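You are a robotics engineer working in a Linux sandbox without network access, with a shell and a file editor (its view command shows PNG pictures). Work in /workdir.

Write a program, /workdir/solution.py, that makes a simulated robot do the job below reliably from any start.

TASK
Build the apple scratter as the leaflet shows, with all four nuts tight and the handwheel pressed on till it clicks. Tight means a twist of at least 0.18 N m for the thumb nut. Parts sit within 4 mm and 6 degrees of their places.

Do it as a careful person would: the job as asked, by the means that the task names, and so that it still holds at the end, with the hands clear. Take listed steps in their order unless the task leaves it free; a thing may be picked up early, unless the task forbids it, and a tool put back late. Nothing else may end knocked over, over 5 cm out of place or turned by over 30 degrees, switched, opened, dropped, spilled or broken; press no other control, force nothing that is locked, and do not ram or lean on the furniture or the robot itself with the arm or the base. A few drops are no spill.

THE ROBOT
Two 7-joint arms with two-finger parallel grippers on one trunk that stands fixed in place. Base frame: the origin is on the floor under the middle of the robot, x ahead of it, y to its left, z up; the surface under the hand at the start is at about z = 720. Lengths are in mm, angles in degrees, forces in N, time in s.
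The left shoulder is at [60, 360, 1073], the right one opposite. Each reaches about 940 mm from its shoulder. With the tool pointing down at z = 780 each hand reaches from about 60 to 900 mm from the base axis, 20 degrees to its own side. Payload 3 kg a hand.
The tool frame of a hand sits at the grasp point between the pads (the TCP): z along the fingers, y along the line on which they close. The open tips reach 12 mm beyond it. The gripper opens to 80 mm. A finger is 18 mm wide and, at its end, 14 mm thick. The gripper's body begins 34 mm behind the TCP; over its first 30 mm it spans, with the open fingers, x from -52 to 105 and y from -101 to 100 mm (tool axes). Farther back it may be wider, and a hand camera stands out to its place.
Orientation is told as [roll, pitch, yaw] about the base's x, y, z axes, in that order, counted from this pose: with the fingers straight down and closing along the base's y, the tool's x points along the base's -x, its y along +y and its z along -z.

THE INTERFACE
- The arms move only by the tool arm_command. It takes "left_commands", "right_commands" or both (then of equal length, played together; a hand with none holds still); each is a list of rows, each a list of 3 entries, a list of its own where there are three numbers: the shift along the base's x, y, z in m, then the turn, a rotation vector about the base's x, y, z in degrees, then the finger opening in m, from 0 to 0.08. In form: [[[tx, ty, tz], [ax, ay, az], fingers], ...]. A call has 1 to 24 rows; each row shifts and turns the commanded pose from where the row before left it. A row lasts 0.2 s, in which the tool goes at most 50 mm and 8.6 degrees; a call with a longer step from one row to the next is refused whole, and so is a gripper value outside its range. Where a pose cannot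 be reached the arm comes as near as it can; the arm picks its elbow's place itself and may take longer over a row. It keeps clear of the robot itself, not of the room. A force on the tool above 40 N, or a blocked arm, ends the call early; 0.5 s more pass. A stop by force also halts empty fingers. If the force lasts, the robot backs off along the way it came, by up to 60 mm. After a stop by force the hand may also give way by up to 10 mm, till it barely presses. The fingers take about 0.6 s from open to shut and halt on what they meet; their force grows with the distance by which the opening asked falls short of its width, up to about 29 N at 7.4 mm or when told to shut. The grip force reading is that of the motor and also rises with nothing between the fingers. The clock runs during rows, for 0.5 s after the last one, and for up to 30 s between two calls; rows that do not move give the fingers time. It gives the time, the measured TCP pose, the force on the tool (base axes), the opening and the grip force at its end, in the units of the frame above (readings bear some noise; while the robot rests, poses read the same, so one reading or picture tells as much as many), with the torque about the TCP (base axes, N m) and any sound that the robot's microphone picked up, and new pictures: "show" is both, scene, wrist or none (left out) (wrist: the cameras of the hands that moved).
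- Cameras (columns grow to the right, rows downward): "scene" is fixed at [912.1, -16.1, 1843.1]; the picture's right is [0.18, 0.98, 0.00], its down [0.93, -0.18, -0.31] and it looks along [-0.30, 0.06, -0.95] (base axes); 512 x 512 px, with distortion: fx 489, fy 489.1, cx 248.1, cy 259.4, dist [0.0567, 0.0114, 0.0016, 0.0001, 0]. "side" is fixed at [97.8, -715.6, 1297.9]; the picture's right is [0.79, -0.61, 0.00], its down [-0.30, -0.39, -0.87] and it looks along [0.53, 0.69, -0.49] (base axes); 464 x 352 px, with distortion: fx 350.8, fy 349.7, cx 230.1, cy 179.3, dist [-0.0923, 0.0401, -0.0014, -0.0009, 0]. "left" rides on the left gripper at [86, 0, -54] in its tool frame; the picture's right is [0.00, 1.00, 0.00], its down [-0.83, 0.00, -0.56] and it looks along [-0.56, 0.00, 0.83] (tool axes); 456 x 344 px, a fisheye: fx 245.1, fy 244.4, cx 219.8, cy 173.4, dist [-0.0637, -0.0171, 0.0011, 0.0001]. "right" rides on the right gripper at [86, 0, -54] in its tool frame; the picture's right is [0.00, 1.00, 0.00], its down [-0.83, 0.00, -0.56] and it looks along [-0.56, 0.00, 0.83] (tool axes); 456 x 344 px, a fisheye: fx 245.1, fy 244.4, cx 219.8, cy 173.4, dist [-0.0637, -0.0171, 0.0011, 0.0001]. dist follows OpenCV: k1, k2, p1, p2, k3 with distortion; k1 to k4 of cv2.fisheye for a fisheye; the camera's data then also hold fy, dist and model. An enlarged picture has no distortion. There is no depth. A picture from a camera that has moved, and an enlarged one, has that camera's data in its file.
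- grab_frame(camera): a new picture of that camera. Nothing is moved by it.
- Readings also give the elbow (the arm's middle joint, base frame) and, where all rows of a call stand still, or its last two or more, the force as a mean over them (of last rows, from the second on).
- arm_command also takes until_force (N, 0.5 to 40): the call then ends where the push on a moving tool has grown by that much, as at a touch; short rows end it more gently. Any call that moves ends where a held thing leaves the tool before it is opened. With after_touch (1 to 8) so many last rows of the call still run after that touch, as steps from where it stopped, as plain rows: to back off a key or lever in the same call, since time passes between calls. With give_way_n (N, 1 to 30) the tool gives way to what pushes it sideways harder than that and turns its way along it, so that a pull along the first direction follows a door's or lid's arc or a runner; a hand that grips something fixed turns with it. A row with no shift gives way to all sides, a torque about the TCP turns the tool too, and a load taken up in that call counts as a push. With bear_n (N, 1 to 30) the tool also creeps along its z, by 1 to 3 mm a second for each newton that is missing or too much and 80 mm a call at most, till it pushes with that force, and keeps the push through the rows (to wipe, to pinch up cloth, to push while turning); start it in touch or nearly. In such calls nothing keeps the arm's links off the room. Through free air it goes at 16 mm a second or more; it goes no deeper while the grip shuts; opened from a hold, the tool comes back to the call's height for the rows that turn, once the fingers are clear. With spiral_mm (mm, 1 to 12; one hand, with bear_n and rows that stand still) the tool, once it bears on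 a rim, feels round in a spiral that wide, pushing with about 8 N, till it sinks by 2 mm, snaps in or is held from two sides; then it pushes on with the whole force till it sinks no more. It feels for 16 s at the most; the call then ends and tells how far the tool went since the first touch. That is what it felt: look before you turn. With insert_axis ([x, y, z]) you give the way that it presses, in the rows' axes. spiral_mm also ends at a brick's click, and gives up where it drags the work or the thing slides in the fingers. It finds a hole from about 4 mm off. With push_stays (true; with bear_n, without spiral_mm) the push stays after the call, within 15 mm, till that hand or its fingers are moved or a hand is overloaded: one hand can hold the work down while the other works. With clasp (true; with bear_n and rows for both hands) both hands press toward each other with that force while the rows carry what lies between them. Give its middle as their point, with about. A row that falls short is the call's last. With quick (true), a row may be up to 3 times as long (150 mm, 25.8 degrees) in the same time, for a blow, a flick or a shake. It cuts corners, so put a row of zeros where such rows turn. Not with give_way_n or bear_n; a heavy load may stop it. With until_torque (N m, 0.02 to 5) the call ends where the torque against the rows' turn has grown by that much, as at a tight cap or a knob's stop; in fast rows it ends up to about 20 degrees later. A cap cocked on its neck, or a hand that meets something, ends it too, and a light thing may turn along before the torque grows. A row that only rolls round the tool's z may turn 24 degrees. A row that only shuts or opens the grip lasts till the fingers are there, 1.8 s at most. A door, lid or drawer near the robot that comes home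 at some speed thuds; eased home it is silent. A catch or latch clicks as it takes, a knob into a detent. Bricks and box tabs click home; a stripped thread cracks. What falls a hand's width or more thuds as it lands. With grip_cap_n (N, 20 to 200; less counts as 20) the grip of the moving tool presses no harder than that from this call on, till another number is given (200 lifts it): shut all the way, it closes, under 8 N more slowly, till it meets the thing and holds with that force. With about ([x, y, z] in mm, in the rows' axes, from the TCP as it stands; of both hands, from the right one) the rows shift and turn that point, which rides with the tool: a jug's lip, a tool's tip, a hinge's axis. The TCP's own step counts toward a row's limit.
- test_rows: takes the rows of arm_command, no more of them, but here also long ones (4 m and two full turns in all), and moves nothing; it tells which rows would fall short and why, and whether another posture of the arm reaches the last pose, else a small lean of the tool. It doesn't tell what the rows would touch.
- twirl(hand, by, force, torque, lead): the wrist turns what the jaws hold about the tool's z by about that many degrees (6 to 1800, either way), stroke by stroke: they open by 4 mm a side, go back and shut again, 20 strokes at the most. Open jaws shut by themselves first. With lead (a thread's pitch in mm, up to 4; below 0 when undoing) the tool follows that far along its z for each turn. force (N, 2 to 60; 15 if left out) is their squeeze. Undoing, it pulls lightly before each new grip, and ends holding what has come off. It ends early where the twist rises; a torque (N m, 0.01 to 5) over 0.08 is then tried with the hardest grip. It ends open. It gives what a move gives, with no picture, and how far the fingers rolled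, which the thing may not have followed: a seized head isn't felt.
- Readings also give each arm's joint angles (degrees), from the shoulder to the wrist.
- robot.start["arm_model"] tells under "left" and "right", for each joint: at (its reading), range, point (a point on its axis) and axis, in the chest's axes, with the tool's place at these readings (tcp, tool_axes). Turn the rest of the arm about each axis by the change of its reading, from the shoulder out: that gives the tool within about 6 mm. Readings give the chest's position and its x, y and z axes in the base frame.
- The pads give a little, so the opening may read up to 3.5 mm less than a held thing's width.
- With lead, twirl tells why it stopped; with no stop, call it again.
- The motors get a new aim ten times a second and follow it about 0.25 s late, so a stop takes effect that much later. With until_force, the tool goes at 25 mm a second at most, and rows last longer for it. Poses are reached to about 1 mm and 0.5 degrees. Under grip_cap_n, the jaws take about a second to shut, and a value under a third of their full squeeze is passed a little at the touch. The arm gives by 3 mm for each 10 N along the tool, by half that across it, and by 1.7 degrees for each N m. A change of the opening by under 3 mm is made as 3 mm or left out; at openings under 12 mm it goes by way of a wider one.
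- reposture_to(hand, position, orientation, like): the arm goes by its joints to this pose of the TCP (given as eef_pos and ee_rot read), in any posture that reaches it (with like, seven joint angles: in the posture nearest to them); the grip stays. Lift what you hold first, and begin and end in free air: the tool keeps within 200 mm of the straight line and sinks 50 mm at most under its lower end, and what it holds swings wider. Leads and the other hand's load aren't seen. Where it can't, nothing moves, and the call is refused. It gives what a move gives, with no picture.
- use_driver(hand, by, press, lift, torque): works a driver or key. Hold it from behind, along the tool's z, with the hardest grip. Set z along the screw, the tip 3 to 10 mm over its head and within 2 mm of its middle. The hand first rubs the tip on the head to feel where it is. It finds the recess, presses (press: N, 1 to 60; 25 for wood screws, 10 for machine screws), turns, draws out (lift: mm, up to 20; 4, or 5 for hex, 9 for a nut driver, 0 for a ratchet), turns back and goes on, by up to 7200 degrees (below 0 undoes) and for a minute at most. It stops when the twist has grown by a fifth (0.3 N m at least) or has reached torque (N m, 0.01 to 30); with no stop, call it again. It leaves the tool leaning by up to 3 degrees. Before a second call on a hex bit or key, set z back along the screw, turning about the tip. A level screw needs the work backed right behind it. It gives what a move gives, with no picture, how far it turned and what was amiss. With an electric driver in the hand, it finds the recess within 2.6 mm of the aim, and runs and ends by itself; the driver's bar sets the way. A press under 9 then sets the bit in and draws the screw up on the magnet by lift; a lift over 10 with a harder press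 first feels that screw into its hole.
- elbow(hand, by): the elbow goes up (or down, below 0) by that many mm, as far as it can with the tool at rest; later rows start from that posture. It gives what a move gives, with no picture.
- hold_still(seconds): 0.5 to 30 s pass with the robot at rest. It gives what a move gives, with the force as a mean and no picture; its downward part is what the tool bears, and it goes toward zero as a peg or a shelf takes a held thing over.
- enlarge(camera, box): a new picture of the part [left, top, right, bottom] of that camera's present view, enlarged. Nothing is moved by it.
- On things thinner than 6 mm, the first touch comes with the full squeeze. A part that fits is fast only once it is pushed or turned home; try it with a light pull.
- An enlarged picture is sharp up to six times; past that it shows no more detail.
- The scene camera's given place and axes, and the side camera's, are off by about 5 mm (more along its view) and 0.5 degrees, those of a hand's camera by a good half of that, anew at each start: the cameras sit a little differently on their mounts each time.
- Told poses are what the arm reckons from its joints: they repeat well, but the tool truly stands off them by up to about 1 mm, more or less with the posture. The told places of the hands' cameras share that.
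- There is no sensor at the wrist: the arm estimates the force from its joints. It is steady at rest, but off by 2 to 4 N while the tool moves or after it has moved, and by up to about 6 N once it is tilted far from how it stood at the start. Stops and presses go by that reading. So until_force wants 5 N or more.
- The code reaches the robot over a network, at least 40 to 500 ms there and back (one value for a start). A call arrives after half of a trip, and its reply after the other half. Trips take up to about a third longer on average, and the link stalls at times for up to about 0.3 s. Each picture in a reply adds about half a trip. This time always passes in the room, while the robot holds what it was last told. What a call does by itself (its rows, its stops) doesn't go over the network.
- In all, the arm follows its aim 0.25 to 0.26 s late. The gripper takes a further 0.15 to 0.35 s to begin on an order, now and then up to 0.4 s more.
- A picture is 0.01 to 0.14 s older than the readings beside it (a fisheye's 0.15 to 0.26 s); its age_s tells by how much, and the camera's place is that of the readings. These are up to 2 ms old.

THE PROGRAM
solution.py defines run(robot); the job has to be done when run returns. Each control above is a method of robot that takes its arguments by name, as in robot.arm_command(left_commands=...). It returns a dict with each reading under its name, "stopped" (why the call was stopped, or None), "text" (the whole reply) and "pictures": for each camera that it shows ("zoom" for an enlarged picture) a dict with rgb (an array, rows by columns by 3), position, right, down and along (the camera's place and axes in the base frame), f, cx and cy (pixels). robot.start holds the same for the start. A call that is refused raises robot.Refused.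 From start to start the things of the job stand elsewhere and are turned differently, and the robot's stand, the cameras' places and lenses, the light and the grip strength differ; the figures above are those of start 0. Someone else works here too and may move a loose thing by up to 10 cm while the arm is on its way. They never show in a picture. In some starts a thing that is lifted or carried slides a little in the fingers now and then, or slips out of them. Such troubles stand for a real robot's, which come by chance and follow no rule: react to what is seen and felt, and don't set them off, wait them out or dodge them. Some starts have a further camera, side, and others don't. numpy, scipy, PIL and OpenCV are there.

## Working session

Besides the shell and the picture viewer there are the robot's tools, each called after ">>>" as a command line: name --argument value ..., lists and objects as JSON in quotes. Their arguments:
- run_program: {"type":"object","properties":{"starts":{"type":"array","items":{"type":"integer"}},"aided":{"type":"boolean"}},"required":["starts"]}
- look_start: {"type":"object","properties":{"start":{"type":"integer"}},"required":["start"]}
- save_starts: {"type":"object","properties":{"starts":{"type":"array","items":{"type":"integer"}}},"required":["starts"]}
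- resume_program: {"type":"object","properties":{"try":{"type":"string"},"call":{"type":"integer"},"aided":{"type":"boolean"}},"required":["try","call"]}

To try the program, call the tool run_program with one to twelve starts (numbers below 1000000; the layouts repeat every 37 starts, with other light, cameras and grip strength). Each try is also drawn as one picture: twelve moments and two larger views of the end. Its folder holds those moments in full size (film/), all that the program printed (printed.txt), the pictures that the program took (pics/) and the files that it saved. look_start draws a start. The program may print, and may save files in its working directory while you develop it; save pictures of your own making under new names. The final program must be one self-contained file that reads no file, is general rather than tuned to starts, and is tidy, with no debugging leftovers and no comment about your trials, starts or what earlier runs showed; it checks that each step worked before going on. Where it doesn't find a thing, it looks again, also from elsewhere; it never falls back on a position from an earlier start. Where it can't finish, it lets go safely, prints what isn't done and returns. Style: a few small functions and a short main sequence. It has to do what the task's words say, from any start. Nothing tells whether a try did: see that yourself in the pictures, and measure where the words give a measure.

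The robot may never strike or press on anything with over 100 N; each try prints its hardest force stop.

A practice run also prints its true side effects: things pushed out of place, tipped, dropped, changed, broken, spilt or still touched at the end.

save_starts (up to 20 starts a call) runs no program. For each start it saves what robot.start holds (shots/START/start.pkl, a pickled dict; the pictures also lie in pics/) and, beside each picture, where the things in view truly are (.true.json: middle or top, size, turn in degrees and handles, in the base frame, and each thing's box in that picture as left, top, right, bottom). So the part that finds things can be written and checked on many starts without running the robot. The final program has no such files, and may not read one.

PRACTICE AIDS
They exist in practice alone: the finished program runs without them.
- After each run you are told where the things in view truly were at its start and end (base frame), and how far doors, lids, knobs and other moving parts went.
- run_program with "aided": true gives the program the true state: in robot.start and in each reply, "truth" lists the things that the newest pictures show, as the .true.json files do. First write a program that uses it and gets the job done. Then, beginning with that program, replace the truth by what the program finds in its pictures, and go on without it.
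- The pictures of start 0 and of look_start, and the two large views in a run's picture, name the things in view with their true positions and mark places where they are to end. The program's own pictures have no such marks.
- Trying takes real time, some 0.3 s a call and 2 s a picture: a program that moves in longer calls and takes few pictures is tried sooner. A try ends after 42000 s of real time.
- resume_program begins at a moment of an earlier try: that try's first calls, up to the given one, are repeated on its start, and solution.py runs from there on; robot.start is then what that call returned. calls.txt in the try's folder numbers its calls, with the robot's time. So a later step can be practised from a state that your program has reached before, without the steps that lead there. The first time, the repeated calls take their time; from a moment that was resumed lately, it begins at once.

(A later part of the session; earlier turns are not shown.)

```bash
cd /workdir && ls && cat build.sh && wc -l dev/*.py && cat dev/a_geo.py dev/b_shape.py dev/c_parts.py
```

```text
__pycache__
build.sh
dev
mont.py
pics
runs
shots
solution.py
start0
tab.py
#!/bin/bash
# build.sh [extra files]: concatenates the modules
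cd /workdir; cat dev/[a-w]_*.py "$@" > solution.py; python3 -m py_compile solution.py
    66 dev/a_geo.py
   120 dev/b_shape.py
   118 dev/c_parts.py
   185 dev/d_edge.py
    34 dev/dv.py
    27 dev/e2.py
    35 dev/e3.py
    29 dev/e4.py
   124 dev/e_find.py
   166 dev/f_arm.py
   245 dev/g_plan.py
   106 dev/h_look.py
   298 dev/i_act.py
    53 dev/j_main.py
    28 dev/ortho.py
    73 dev/x1.py
    68 dev/x2.py
    14 dev/x2a.py
    27 dev/x3.py
    22 dev/x4.py
    20 dev/x5.py
    29 dev/xdbg.py
    58 dev/xlib.py
    75 dev/xlog.py
    32 dev/xtruth.py
  2052 total
"""Builds the apple scratter of the leaflet. Lengths are in mm, angles in degrees, poses are 4 x 4 matrices."""
import collections
import contextlib
import functools
import itertools

import cv2
import numpy as np
from scipy.spatial import ConvexHull, cKDTree
from scipy.spatial.transform import Rotation

TABLE = 720.0
HANDS = ('left', 'right')
EX, EY, EZ = np.eye(3)


class Trouble(Exception):
    """A step did not work."""


# ---------------------------------------------------------------- poses

def pose(x=0, y=0, z=0, roll=0, pitch=0, yaw=0):
    m = np.eye(4)
    m[:3, :3] = Rotation.from_euler('xyz', [roll, pitch, yaw], degrees=True).as_matrix()
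    m[:3, 3] = x, y, z
    return m


def inv(m):
    return np.linalg.inv(m)


def carry(m, points):
    return np.asarray(points, float) @ m[:3, :3].T + m[:3, 3]


def unit(v):
    return v / (np.linalg.norm(v, axis=-1, keepdims=True) + 1e-12)


def nudge(step):
    """The pose that shifts by step[:3] and turns by the rotation vector step[3:]."""
    m = pose(*step[:3])
    m[:3, :3] = Rotation.from_rotvec(step[3:], degrees=True).as_matrix()
    return m


def as_step(m):
    return np.r_[m[:3, 3], Rotation.from_matrix(m[:3, :3]).as_rotvec(degrees=True)]


def heading(m):
    return np.degrees(np.arctan2(m[1, 0], m[0, 0]))


def tilt(m):
    return np.degrees(np.arccos(np.clip(m[2, 2], -1, 1)))


def raised(m, height):
    return pose(z=height) @ m


DOWN = pose(pitch=180)
MOUNT = pose(86.3, 0, -54.5, pitch=-34.23) @ pose(yaw=90)


# ---------------------------------------------------------------- shapes

class Shape:
    """Convex solids, and rows of edge points: place, direction, the normals of both faces, radius of the rounding."""

    def __init__(self, bevel=0.6, spacing=3.0):
        self.bevel, self.spacing = bevel, spacing
        self.hulls, self.rows, self.marks = [], [], []

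    def along(self, a, b):
        n = max(1, round(np.linalg.norm(b - a) / self.spacing))
        return a + np.outer((np.arange(n) + 0.5) / n, b - a)

    @staticmethod
    def edge(points, direction, face_a, face_b, radius):
        columns = [np.broadcast_to(v, points.shape) for v in (points, direction, face_a, face_b)]
        return np.column_stack(columns + [np.full(len(points), radius)])

    def solid(self, corners, edges=True):
        hull = ConvexHull(corners)
        self.hulls.append(hull)
        for i, j in itertools.combinations(range(len(hull.simplices)), 2) if edges else ():
            ends = np.intersect1d(hull.simplices[i], hull.simplices[j])
            a, b = hull.equations[[i, j], :3]
            if len(ends) == 2 and a @ b < 0.9:
                p, q = hull.points[ends]
                self.rows.append(self.edge(self.along(p, q), unit(q - p), a, b, self.bevel))
        return self

    def box(self, x, y, z, mirror='', edges=True):
        corners = np.array(list(itertools.product(x, y, z)), float)
        for sx, sy in itertools.product((1, -1)[:1 + ('x' in mirror)], (1, -1)[:1 + ('y' in mirror)]):
            self.solid(corners * [sx, sy, 1], edges)
        return self

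    def ring(self, centre, axis, radius, side=1):
        """The rim of a round face that looks along axis; with side -1, of a hole in such a face."""
        u = unit(np.cross(axis, EY + 0.3 * EX))
        a = np.linspace(0, 2 * np.pi, max(24, round(2 * np.pi * radius / self.spacing)), endpoint=False)
        out = np.outer(np.cos(a), u) + np.outer(np.sin(a), np.cross(axis, u))
        return self.edge(centre + radius * out, np.cross(axis, out), axis, side * out, self.bevel)

    def rod(self, a, b, radius):
        a, b = np.array(a, float), np.array(b, float)
        axis = unit(b - a)
        rim = self.ring(a, -axis, radius)
        corners = rim[np.linspace(0, len(rim), 12, endpoint=False).astype(int), :3]
        self.solid(np.vstack([corners, corners + b - a]), edges=False)
        self.rows += [rim, self.ring(b, axis, radius)]
        self.marks += [self.edge(self.along(a, b), side * axis, 0, 0, radius) for side in (1, -1)]
        return self

    def turned(self, profile):
        """The round edges of a (radius, z) profile that runs up the outside and back down the inside."""
        profile = np.array(profile, float)
        normals = unit(np.diff(profile, axis=0)) @ [[0, -1], [1, 0]]
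        for (radius, z), a, b in zip(profile[1:], normals, normals[1:]):
            rim = self.ring(z * EZ, EZ, radius)
            out = rim[:, 9:12]
            self.marks.append(self.edge(rim[:, :3], rim[:, 3:6], a[0] * out + a[1] * EZ, b[0] * out + b[1] * EZ, 0))
        return self

    def holes(self, places, z, radius):
        self.marks += [self.ring(np.array([x, y, z]), EZ, radius, -1) for x, y in places]
        return self

    def done(self):
        """Drops the edge points that lie buried or on a seam, and turns those in a nook outward."""
        planes = [np.unique(h.equations.round(5), axis=0) for h in self.hulls]
        most = max(map(len, planes))
        self.planes = np.array([np.vstack([p] + [p[:1]] * (most - len(p))) for p in planes], np.float32)
        self.corners = np.vstack([h.points for h in self.hulls])
        self.cover = ConvexHull(self.corners).equations
        self.centre = (self.corners.min(0) + self.corners.max(0)) / 2
        self.size = np.linalg.norm(self.corners - self.centre, axis=1).max()
        rows = np.vstack(self.rows + [np.zeros((0, 13))])
        p, a, b = rows[:, :3], rows[:, 6:9], rows[:, 9:12]
        over_a, over_b, over_both = (self.distance(p + 0.4 * d) < 0 for d in (a - b, b - a, a + b))
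        nook = over_both & (over_a ^ over_b)
        a[nook & over_a] *= -1
        b[nook & over_b] *= -1
        rows[nook, 12] = 0
        self.rows = np.vstack([rows[nook | ~(over_a | over_b | over_both)]] + self.marks)
        return self

    def skin(self):
        """Points on the outer faces, on a lattice that includes the solids' edges."""
        spacing, found = max(5, self.size / 20), []
        for hull in self.hulls:
            for face in np.unique(hull.equations.round(4), axis=0):
                corners = hull.points[np.abs(hull.points @ face[:3] + face[3]) < 0.05]
                u = unit(corners[1] - corners[0])
                axes = np.array([u, np.cross(face[:3], u)])
                flat = (corners - corners[0]) @ axes.T
                lines = [np.linspace(a, b, 2 + int((b - a) / spacing)) for a, b in zip(flat.min(0), flat.max(0))]
                points = np.vstack([corners, corners[0] + np.array(list(itertools.product(*lines))) @ axes])
                points = points[(points @ hull.equations[:, :3].T + hull.equations[:, 3]).max(1) < 0.05]
                found.append(points[self.distance(points + 0.3 * face[:3]) > 0.1])
        found = np.vstack(found)
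        return found[np.unique((found / 3).round(), axis=0, return_index=True)[1]]

    def levels(self, points):
        return self.planes[..., :3] @ np.float32(points).T + self.planes[..., 3:]

    def distance(self, points):
        """How far the points lie outside the shape, at least; below zero inside it."""
        return self.levels(points).max(1).min(0)

    def blocks(self, points, eye):
        """Which of the lines from the points to the eye pass through the shape."""
        way = eye - points
        t = np.clip(((self.centre - points) * way).sum(1) / (way * way).sum(1), 0, 1)
        near = np.linalg.norm(points + t[:, None] * way - self.centre, axis=1) < self.size
        rate = self.planes[..., :3] @ np.float32(way[near]).T + 1e-6
        t = -self.levels(points[near]) / rate
        near[near] = (np.where(rate < 0, t, 0).max(1).clip(0) < np.where(rate > 0, t, 1).min(1).clip(None, 1)).any(0)
        return near


# ---------------------------------------------------------------- the parts (origin: middle of the underside)

RODS = [(x, y) for x in (60, -60) for y in (80, -80)]
ROD_TOP = 161.0


def base_shape():
    s = Shape(0.8, 4).box((-82, 82), (-105, 105), (2, 15))
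    s.box((44, 82), (-105, 105), (15, 20), 'x').box((-44, 44), (64, 105), (15, 20), 'y')
    s.bevel, s.spacing = 1.0, 2.5
    for x, y in RODS:
        s.rod((x, y, 20), (x, y, ROD_TOP), 3.95)
    return s.done()


def dish_shape():
    s = Shape(1.0).box((-41, 41), (-61, 61), (0, 3), edges=False)
    s.box((40, 42.5), (-56, 56), (3, 30), 'x', edges=False).box((-36, 36), (60, 62.5), (3, 30), 'y', edges=False)
    for sign, (out, along, half, length) in itertools.product((1, -1), ((EX, EY, 42.5, 54), (EY, EX, 62.5, 34))):
        for inset, z, side, up in ((0, 30, 1, 1), (2.8, 30, -1, 1), (1.2, 0, 1, -1)):
            middle = sign * (half - inset) * out + z * EZ
            line = s.along(middle - length * along, middle + length * along)
            s.marks.append(s.edge(line, along, up * EZ, side * sign * out, 1.0))
    return s.done()


def cheek_shape():
    s = Shape().box((-10, 10), (-95, 95), (0, 41.5)).box((-10, 10), (-33.5, 33.5), (41.5, 78.5))
    s.box((-10, 10), (13, 33.5), (78.5, 100), 'y').box((-5.5, 10), (33.5, 42.5), (41.5, 100), 'y')
    return s.box((-10, 10), (42.5, 95), (41.5, 100), 'y').holes([(0, 80), (0, -80)], 100, 4.5).done()


def bush_shape():
    s = Shape(0.8, 1.2).box((-10.5, 10.5), (-12.2, 12.2), (4.5, 14)).box((-10.5, 10.5), (5.5, 12.2), (14, 26), 'y')
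    return s.box((10.5, 13), (-16, 16), (0, 14), 'x').box((10.5, 13), (5.5, 16), (14, 26), 'xy').done()


def board_shape():
    return Shape(0.6, 2.5).box((-53.5, 53.5), (-4, 4), (0, 59)).box((-48.5, 48.5), (-4, 4), (59, 80)).done()


def drum_shape():
    """The origin lies on the axle, in the middle of the barrel."""
    s = Shape(0.6, 2.5)
    for a, b, radius in ((-78, -46, 4.9), (-46, 46, 27), (46, 80.5, 4.9), (80.5, 89.5, 9), (89.5, 110, 4.9)):
        s.rod((a, 0, 0), (b, 0, 0), radius)
    return s.done()


def rail_shape():
    return Shape(0.7).box((-10, 10), (-95, 95), (0, 22)).holes([(0, 80), (0, -80)], 22, 4.5).done()


def hopper_shape():
    s = Shape(0.6, 4).box((-71, 71), (-95, 95), (0, 8)).holes(RODS, 8, 4.7)
    levels = ((45, 36.5, 8), (63.5, 38.2, 62))
    for side in (1, -1):
        s.solid([(end * x, side * (y - wall), z) for end in (1, -1) for wall in (0, 5.2) for x, y, z in levels])
        s.solid([(side * (x - wall), end * (y - 5.2), z) for end in (1, -1) for wall in (0, 5.2) for x, y, z in levels])
    return s.done()


def nut_shape():
    return Shape(0.3, 1.5).rod((0, 0, 0), (0, 0, 9), 9.4).rod((0, 0, 9), (0, 0, 22), 13.2).holes([(0, 0)], 22, 4.2).done()


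def wheel_shape():
    s = Shape(1.5, 2).rod((0, 0, 0), (0, 0, 26.8), 13).rod((49.5, 0, 30), (49.5, 0, 51), 8)
    s.rows.clear()
    s.turned([(13, 0), (13, 26.8), (11.8, 28), (5.4, 28), (5.4, 0)])
    s.turned([(55, 0), (58, 3), (58, 9), (55, 12), (48, 12), (48, 0), (55, 0)])
    for a in range(0, 360, 72):
        s.solid(carry(pose(yaw=a), list(itertools.product((13, 47.5), (-3.7, 3.7), (2, 10)))))
    for a in range(0, 360, 24):
        s.solid([carry(pose(yaw=a + k), (r, 0, z)) for k in (0, 24) for r in (49.3, 55) for z in (0, 12)], edges=False)
    return s.done()


def leaflet_shape():
    """The leaning sheet and the room under it; the origin lies in the middle of its foot."""
    s = Shape(0.5, 8).box((0, 16), (-211, 211), (0, 4), edges=False)
    s.solid([(x, y, z) for y in (-211, 211) for x, z in ((0, 4), (160, 4), (160, 243))], edges=False)
    slope = unit(np.array([160.0, 0, 240]))
    face, (a, b) = np.cross(slope, EY), np.array([(0, -211, 4.5), (0, 211, 4.5)])
    s.marks.append(s.edge(s.along(a, b), EY, face, -slope, 0.5))
    s.marks += [s.edge(s.along(foot, foot + 270 * slope), slope, face, out, 0.5) for foot, out in ((a, -EY), (b, EY))]
    return s.done()


SHAPES = dict(base=base_shape(), dish=dish_shape(), cheek=cheek_shape(), bush=bush_shape(), board=board_shape(),
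              drum=drum_shape(), rail=rail_shape(), hopper=hopper_shape(), nut=nut_shape(), wheel=wheel_shape(),
              leaflet=leaflet_shape(),
              rack=Shape().box((-70, 70), (-15, 15), (-8, 14)).done(),
              cradle=Shape().box((-75, 75), (-31, 31), (-38, -28)).box((49, 69), (-22, 22), (-28, 7), 'x').done())


def hand_shapes(grow):
    """A finger, from its pad outward, and the gripper's body with the camera; grown by so much all round."""
    finger = Shape().box((-9 - grow, 9 + grow), (-grow, 13.5 + grow), (-10, 12 + grow / 3), edges=False)
    finger.solid([(x, y, z) for x in (-11 - grow, 11 + grow)
                  for z, inner, outer in ((-10, 8, 14), (-26, 9, 25), (-36, 9, 25))
                  for y in (inner - grow, outer + grow)], edges=False)
    body = Shape().solid([(side * (x + grow), y, z) for side in (1, -1) for y in (-101, 101)
                          for x, z in ((18, -34.5 + grow), (24, -60), (31, -135))], edges=False)
    if not grow:
        body.box((-55, 0), (-16, 16), (-135, -48), edges=False).box((0, 80), (-7, 7), (-135, -75), edges=False)
        body.box((73, 110), (-13, 13), (-135, -50), edges=False)
    return finger.done(), body.done()


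HAND, HAND_OUTLINE = hand_shapes(0), hand_shapes(3)


def gripper(gap, shapes=HAND):
    finger, body = shapes
    return [(finger, pose(y=gap / 2)), (finger, pose(y=-gap / 2, yaw=180)), (body, np.eye(4))]
```

```bash
cd /workdir && cat dev/d_edge.py dev/e_find.py
```

```text
# ---------------------------------------------------------------- fitting shapes to pictures

class Item:
    """Shapes fixed in one frame whose pose is fitted; spread tells how far its six freedoms may go from the guess."""

    def __init__(self, members, where, spread):
        self.members, self.pose, self.guess = members, where.copy(), where.copy()
        self.spread = np.array(spread, float)
        self.match = self.seen = 0.0

    @property
    def bodies(self):
        return [(shape, self.pose @ at) for shape, at in self.members]


def single(kind, where, spread):
    return Item([(SHAPES[kind], np.eye(4))], where, spread)


class View:
    """A picture with its lens, and the camera's pose corrected by the mount's error."""

    def __init__(self, picture, mount_error=None, gap=None):
        self.lens = {k: v for k, v in picture.items() if k != 'rgb'}
        self.rgb = cv2.GaussianBlur(np.float32(picture['rgb']), (0, 0), 0.7)
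        self.told = np.eye(4)
        self.told[:3] = np.column_stack([picture[k] for k in ('right', 'down', 'along', 'position')])
        self.told[:3, :3] = Rotation.from_matrix(self.told[:3, :3]).as_matrix()
        self.mount_error = mount_error or Item([], np.eye(4), np.zeros(6))
        self.tool, self.shares = self.told @ inv(MOUNT), None
        self.own = [] if gap is None else [(shape, self.tool @ at) for shape, at in gripper(gap, HAND_OUTLINE)]

    @property
    def pose(self):
        return self.told @ self.mount_error.pose

    def project(self, points):
        x, y, z = np.moveaxis(carry(inv(self.pose), points), -1, 0)
        lens, z_ahead = self.lens, np.maximum(z, 1e-3)
        if lens.get('model') == 'fisheye':
            r = np.hypot(x, y) + 1e-9
            angle = np.minimum(np.arctan2(r, z), 1.4)
            bent = angle * np.polyval(np.r_[lens['dist'][::-1], 1], angle ** 2)
            a, b = bent * x / r, bent * y / r
        else:
            a, b = np.clip(x / z_ahead, -3, 3), np.clip(y / z_ahead, -3, 3)
            if 'dist' in lens:
                k1, k2, p1, p2, k3 = lens['dist']
                r2 = a * a + b * b
                g = 1 + r2 * (k1 + r2 * (k2 + r2 * k3))
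                a, b = a * g + 2 * p1 * a * b + p2 * (r2 + 2 * a * a), b * g + p1 * (r2 + 2 * b * b) + 2 * p2 * a * b
        return np.float32(np.stack([lens['f'] * a + lens['cx'], lens.get('fy', lens['f']) * b + lens['cy']], -1))

    def shows(self, points, margin=3):
        pixels = self.project(points)
        inside = ((pixels > margin) & (pixels < np.array(self.rgb.shape[1::-1]) - 1 - margin)).all(-1)
        ahead = unit(points - self.pose[:3, 3]) @ self.pose[:3, 2]
        return inside & (ahead > 0.55)

    def clear(self, points, bodies):
        """Which points are in the picture with none of the bodies in front of them."""
        good = self.shows(points)
        for shape, where in self.own + list(bodies):
            back = inv(where)
            good[good] = ~shape.blocks(carry(back, points[good]), carry(back, self.pose[:3, 3]))
        return good

    def sample(self, points, image=None):
        """The picture's values at a two-dimensional array of points."""
        pixels = self.project(points)
        return cv2.remap(self.rgb if image is None else image, pixels[..., 0], pixels[..., 1], cv2.INTER_LINEAR,
                         borderMode=cv2.BORDER_REPLICATE)


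def outline(view, shape, where, bodies):
    """The shape's edge points that the view shows, their directions and the directions across them."""
    rows = shape.rows
    p, t, a, b, radius = rows[:, :3], rows[:, 3:6], rows[:, 6:9], rows[:, 9:12], rows[:, 12:]
    sight = unit(carry(inv(where), view.pose[:3, 3]) - p)
    across = np.cross(t, sight)
    steep = np.linalg.norm(across, axis=1) > 0.25
    across = unit(across) * np.where((across * (a + b)).sum(1) < 0, -1, 1)[:, None]
    facing = np.sort([(a * sight).sum(1), (b * sight).sum(1)], axis=0)
    crease = facing[0] > 0
    out = np.where(crease[:, None], unit(a + b), across)
    p = p + radius * (out - a - b)
    keep = steep & ((facing[1] > 0.05) & ~(crease & (facing[0] < 0.12)) | ~a.any(1))
    keep[keep] = view.clear(carry(where, (p + (0.25 + 0.6 * radius * a.any(1)[:, None]) * out)[keep]), bodies)
    turn = where[:3, :3].T
    return carry(where, p[keep]), t[keep] @ turn, across[keep] @ turn


class Edges:
    """The edges that a picture shows across each point of an item's outline, within reach."""

    def __init__(self, view, item, bodies, reach):
        self.view, self.item = view, item
        self.points, along, self.across = map(np.vstack, zip(*(outline(view, *b, bodies) for b in item.bodies)))
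        self.count = len(self.points)
        if not self.count:
            return
        self.pixel = np.median(np.linalg.norm(self.points - view.pose[:3, 3], axis=1)) / view.lens['f']
        self.pixel = max(self.pixel, 0.2)
        self.step = 0.6 * self.pixel
        half = int(reach / self.step) + 6
        self.offsets = np.arange(-half, half + 1) * self.step
        line = self.points[:, None] + self.offsets[:, None] * self.across[:, None]
        colour = sum(view.sample(line + k * self.pixel * along[:, None]) for k in (-1.5, 0, 1.5)) / 3
        slope = cv2.Sobel(cv2.GaussianBlur(colour, (7, 1), 1.0), cv2.CV_32F, 1, 0, ksize=1)
        slope = np.sqrt((slope ** 2).sum(2) + 3 * slope.var(2) * 3)
        left, mid, right = slope[:, :-2], slope[:, 1:-1], slope[:, 2:]
        contrast = (mid / (cv2.blur(colour.mean(2), (9, 1))[:, 1:-1] + 30)) ** 2
        self.strength = np.where((mid > left) & (mid >= right), contrast / (contrast + 0.05 ** 2), 0)
        self.strength[:, :2] = self.strength[:, -2:] = 0
        shift = 0.5 * (right - left) / np.maximum(2 * mid - left - right, 1e-6)
        self.places = self.offsets[1:-1] + shift.clip(-0.5, 0.5) * self.step

    def rates(self, frame):
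        """How fast each point moves across its edge as the given frame is nudged."""
        p, m = carry(inv(frame), self.points), self.across @ frame[:3, :3]
        return np.c_[m, np.radians(np.cross(p, m))]

    def nearest(self, offsets, width):
        """For each point the best edge near the given offset, and how good it is."""
        worth = self.strength * np.exp(-0.5 * ((self.places - offsets[:, None]) / width) ** 2)
        index = np.arange(self.count), worth.argmax(1)
        return self.places[index], worth[index]

    def agreement(self, steps, width):
        """How well the outline would lie on edges after each of these steps of the item."""
        reach = int(2.5 * width / self.step) + 1
        soft = np.max([np.roll(self.strength, k, 1) * np.exp(-0.5 * (k * self.step / width) ** 2)
                       for k in range(-reach, reach + 1)], axis=0)
        soft -= soft.mean(1, keepdims=True)
        soft[:, [0, -1]] = 0
        some = np.arange(0, self.count, 1 + self.count // 250)
        index = np.float32(self.rates(self.item.pose)[some] / self.step) @ np.float32(steps.T) + soft.shape[1] / 2
        index = index.astype(np.int32).clip(0, soft.shape[1] - 1)
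        return np.take_along_axis(soft[some], index, 1).mean(0) * self.count


def gather(views, items, others, reach):
    bodies = [b for item in items for b in item.bodies] + list(others)
    found = (Edges(view, item, bodies, reach) for view in views for item in items)
    return [e for e in found if e.count]


def search(views, item, others, ranges, grain=0.7):
    """Moves the item to the best pose on a grid that spans ranges (mm and degrees) around it."""
    arm = np.r_[1, 1, 1, [np.radians(max(shape.size for shape, _ in item.members))] * 3]
    axes = [np.linspace(-r, r, 1 + 2 * int(np.ceil(r * k / grain))) for r, k in zip(ranges, arm)]
    steps = np.stack(np.meshgrid(*axes), -1).reshape(-1, 6)
    sets = gather(views, [item], others, np.linalg.norm(ranges * arm) + 1)
    if sets:
        score = sum(e.agreement(steps, max(0.7 * grain, e.pixel)) for e in sets)
        item.pose = item.pose @ nudge(steps[score.argmax()])


def refine(views, items, others=(), mounts=(), rounds=(1.0, 0.5)):
    """Fits the items' poses, and the given mounts' errors, so that the outlines lie on the pictures' edges."""
    unknown = list(items) + list(mounts)
    sets = []
    for width in rounds:
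        sets = gather(views, items, others, 3 * width + 0.5)
        rates = [np.hstack([e.rates(u.pose) if u is e.item else
                            -e.rates(e.view.pose) if u is e.view.mount_error else np.zeros((e.count, 6))
                            for u in unknown]) for e in sets]
        firm = np.concatenate([1 / (u.spread + 1e-3) ** 2 for u in unknown])
        home = np.concatenate([as_step(inv(u.pose) @ u.guess) for u in unknown])
        step = np.zeros(len(firm))
        for narrow in (1, 1, 0.8, 0.7, 0.6, 0.6):
            matrix, vector = np.diag(firm), firm * home
            for e, rate in zip(sets, rates):
                place, worth = e.nearest(rate @ step, max(width * narrow, 0.9 * e.pixel))
                weighted = rate.T * worth / (0.5 + 1.5 * e.pixel) ** 2
                matrix, vector = matrix + weighted @ rate, vector + weighted @ place
            step = np.linalg.solve(matrix, vector)
        for u, part in zip(unknown, step.reshape(-1, 6)):
            u.pose = u.pose @ nudge(part)
    for item in items:
        worth = [e.nearest(rate @ step, max(0.4, e.pixel))[1] for e, rate in zip(sets, rates) if e.item is item]
        item.seen = sum(map(len, worth)) / sum(len(shape.rows) for shape, _ in item.members)
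        item.match = np.concatenate(worth).mean() if worth else 0.0


# ---------------------------------------------------------------- finding things

# A colour is told against the table's, in logarithms: brightness, redness, yellowness; and how far each may stray.
COLOURS = dict(table=((0.05, 0, -0.015), (0.28, 0.016, 0.035)), walnut=((-0.68, 0.155, -0.01), (0.22, 0.03, 0.09)),
               white=((0.22, -0.015, -0.18), (0.3, 0.02, 0.045)), oak=((-0.4, 0.11, 0.22), (0.25, 0.035, 0.11)),
               bronze=((-0.74, -0.06, 0.66), (0.35, 0.08, 0.22)), lime=((0.1, -0.08, 0.11), (0.2, 0.02, 0.055)),
               beech=((0.1, 0.02, 0.1), (0.22, 0.018, 0.045)), green=((-0.55, -0.42, 0.03), (0.28, 0.09, 0.04)),
               black=((-1.1, 0.015, -0.14), (0.25, 0.03, 0.08)), red=((-0.73, 0.65, -0.08), (0.25, 0.15, 0.1)))

# rest: the origin's height over the table; level: the height of the slice that is sought; period: the turn after
# which that slice looks the same; turns: those that only the edges tell apart.
Look = collections.namedtuple('Look', 'count colour rest level period turns')
LOOKS = dict(base=Look(1, 'walnut', 0, 14, 180, [0]), leaflet=Look(1, 'white', 0, 3, 1, [0]),
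             hopper=Look(1, 'green', 0, 7, 180, [0]), cheek=Look(2, 'oak', 0, 98, 180, [0, 180]),
             dish=Look(1, 'white', 0, 2, 180, [0]), board=Look(2, 'lime', 8, 78, 180, [0]),
             drum=Look(1, 'beech', 38, 6, 180, [*range(-36, 37, 9), *range(144, 217, 9)]),
             rail=Look(2, 'green', 0, 20, 180, [0]), wheel=Look(1, 'red', 0, 7, 72, range(0, 360, 72)),
             bush=Look(2, 'bronze', 0, 12, 1, range(0, 180, 15)), nut=Look(4, 'black', 0, 20, 1, [0]))
CELL = 3.0
BENCH = np.stack(np.meshgrid(np.arange(200, 1120, CELL), np.arange(-720, 720, CELL), indexing='ij'), -1)
FLAT = (3, 3, 0.3, 0, 0, 3)


class Part:
    def __init__(self, kind, where):
        self.kind, self.pose, self.shape = kind, where, SHAPES[kind]

    @property
    def body(self):
        return self.shape, self.pose


def on_bench(places, height):
    return np.dstack([places, np.full(places.shape[:2], TABLE + height)])


def colour_shares(view):
    """For each colour, a picture of how likely each pixel is to have it."""
    ground = on_bench(BENCH[30:200:4, 60:-60:4], 0)
    table = np.median(view.sample(ground)[view.shows(ground)], axis=0)
    logs = np.log(view.rgb + 6) - np.log(table + 6)
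    tones = logs @ np.float32([[1 / 3, 1, 0], [1 / 3, -1.5, 1], [1 / 3, 0.5, -1]])
    odds = {name: (1 + (((tones - np.float32(mean)) / np.float32(stray)) ** 2).sum(2) / 8) ** -5 / np.prod(stray)
            for name, (mean, stray) in COLOURS.items()}
    return {name: np.float32(value / (sum(odds.values()) + 0.5)) for name, value in odds.items()}


def trust(view, points):
    """How good a look the view has at the points: best from close by and from straight above."""
    way = view.pose[:3, 3] - points
    return view.shows(points) * unit(way)[..., 2].clip(0) ** 4 / np.linalg.norm(way, axis=-1)


def colour_map(views, look):
    """How surely each place of the bench has the colour at the slice's height, in all views together."""
    points = on_bench(BENCH, look.rest + look.level)
    total, weights = np.zeros(BENCH.shape[:2]), np.full(BENCH.shape[:2], 2e-5)
    for view in views:
        if view.shares is None:
            view.shares = colour_shares(view)
        free = np.ones(view.rgb.shape[:2], np.float32)
        for shape, where in view.own[:2]:
            cv2.fillConvexPoly(free, cv2.convexHull(np.int32(view.project(carry(where, shape.corners)))), 0)
        share, free = np.moveaxis(view.sample(points, np.dstack([view.shares[look.colour], free])), -1, 0)
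        weight = free * trust(view, points)
        total, weights = total + weight * share, weights + weight
    return np.float32(total / weights)


def candidates(kind, views, known):
    """The poses where the slice of such a part fits the colours, best first, each with its score."""
    shape, look = SHAPES[kind], LOOKS[kind]
    seen = colour_map(views, look)
    half = np.linalg.norm(shape.corners[:, :2], axis=1).max() // CELL + 5
    line = np.arange(-half, half + 1) * CELL
    patch = np.stack(np.meshgrid(line, line, look.level, indexing='ij'), -1).reshape(-1, 3)
    yaws, scores = np.arange(0, look.period, min(5, 400 / shape.size)), []
    for yaw in yaws:
        gap = shape.distance(carry(pose(yaw=-yaw), patch)).reshape(len(line), -1)
        inside, around = gap < 0, (gap > 2) & (gap < 11)
        stencil = np.float32(inside / inside.sum() - 0.8 * around / around.sum())
        scores.append(cv2.filter2D(seen, -1, stencil, borderType=cv2.BORDER_CONSTANT))
    best, turns = np.max(scores, 0) * (BENCH[..., 0] < 980), yaws[np.argmax(scores, 0)]
    while best.max() > 0.12:
        index = np.unravel_index(best.argmax(), best.shape)
        part = Part(kind, pose(*BENCH[index], TABLE + look.rest, yaw=turns[index]))
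        if not any(overlap(part, other) for other in known):
            yield part.pose, best[index]
        best[np.linalg.norm(BENCH - BENCH[index], axis=-1) < max(20, 0.25 * shape.size)] = 0


def overlap(part, other):
    core = part.shape.centre + 0.5 * (part.shape.corners - part.shape.centre)
    points = carry(inv(other.pose) @ part.pose, np.vstack([core, part.shape.centre]))
    return ((points @ other.shape.cover[:, :3].T + other.shape.cover[:, 3]).max(1) < 0).mean() > 0.15


def fit_turned(views, kind, where, others, turns, ranges, rounds=(1.5, 1.0, 0.6)):
    """Fits the part in each of the turns and returns the fit that lies best on the edges."""
    items = [single(kind, where @ pose(yaw=turn), FLAT) for turn in turns]
    for item in items:
        search(views, item, others, np.array(ranges), 1.0)
        item.guess = item.pose
        refine(views, [item], others, rounds=rounds)
    return max(items, key=lambda item: item.match)


def find(kind, count, views, known):
    """Up to so many parts of the kind, other than the known things."""
    found, others = [], [part.body for part in known]
    guesses = list(itertools.islice(candidates(kind, views, known), count + 2))
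    for where, score in guesses[:count] + [guess for guess in guesses[count:] if guess[1] > 0.75 * guesses[count - 1][1]]:
        middle = carry(where, [SHAPES[kind].centre])
        nearest = sorted(views, key=lambda view: -(trust(view, middle) * (0.2 + view.clear(middle, others)))[0])[:4]
        ranges = (7, 7, 0, 0, 0, min(8, 500 / SHAPES[kind].size))
        item = fit_turned(nearest, kind, where, others, LOOKS[kind].turns, ranges)
        found.append((score * item.match, Part(kind, item.pose)))
    parts = []
    for worth, part in sorted(found, key=lambda entry: -entry[0]):
        if worth > 0.1 and not any(overlap(part, other) for other in parts):
            parts.append(part)
    return parts[:count]
```

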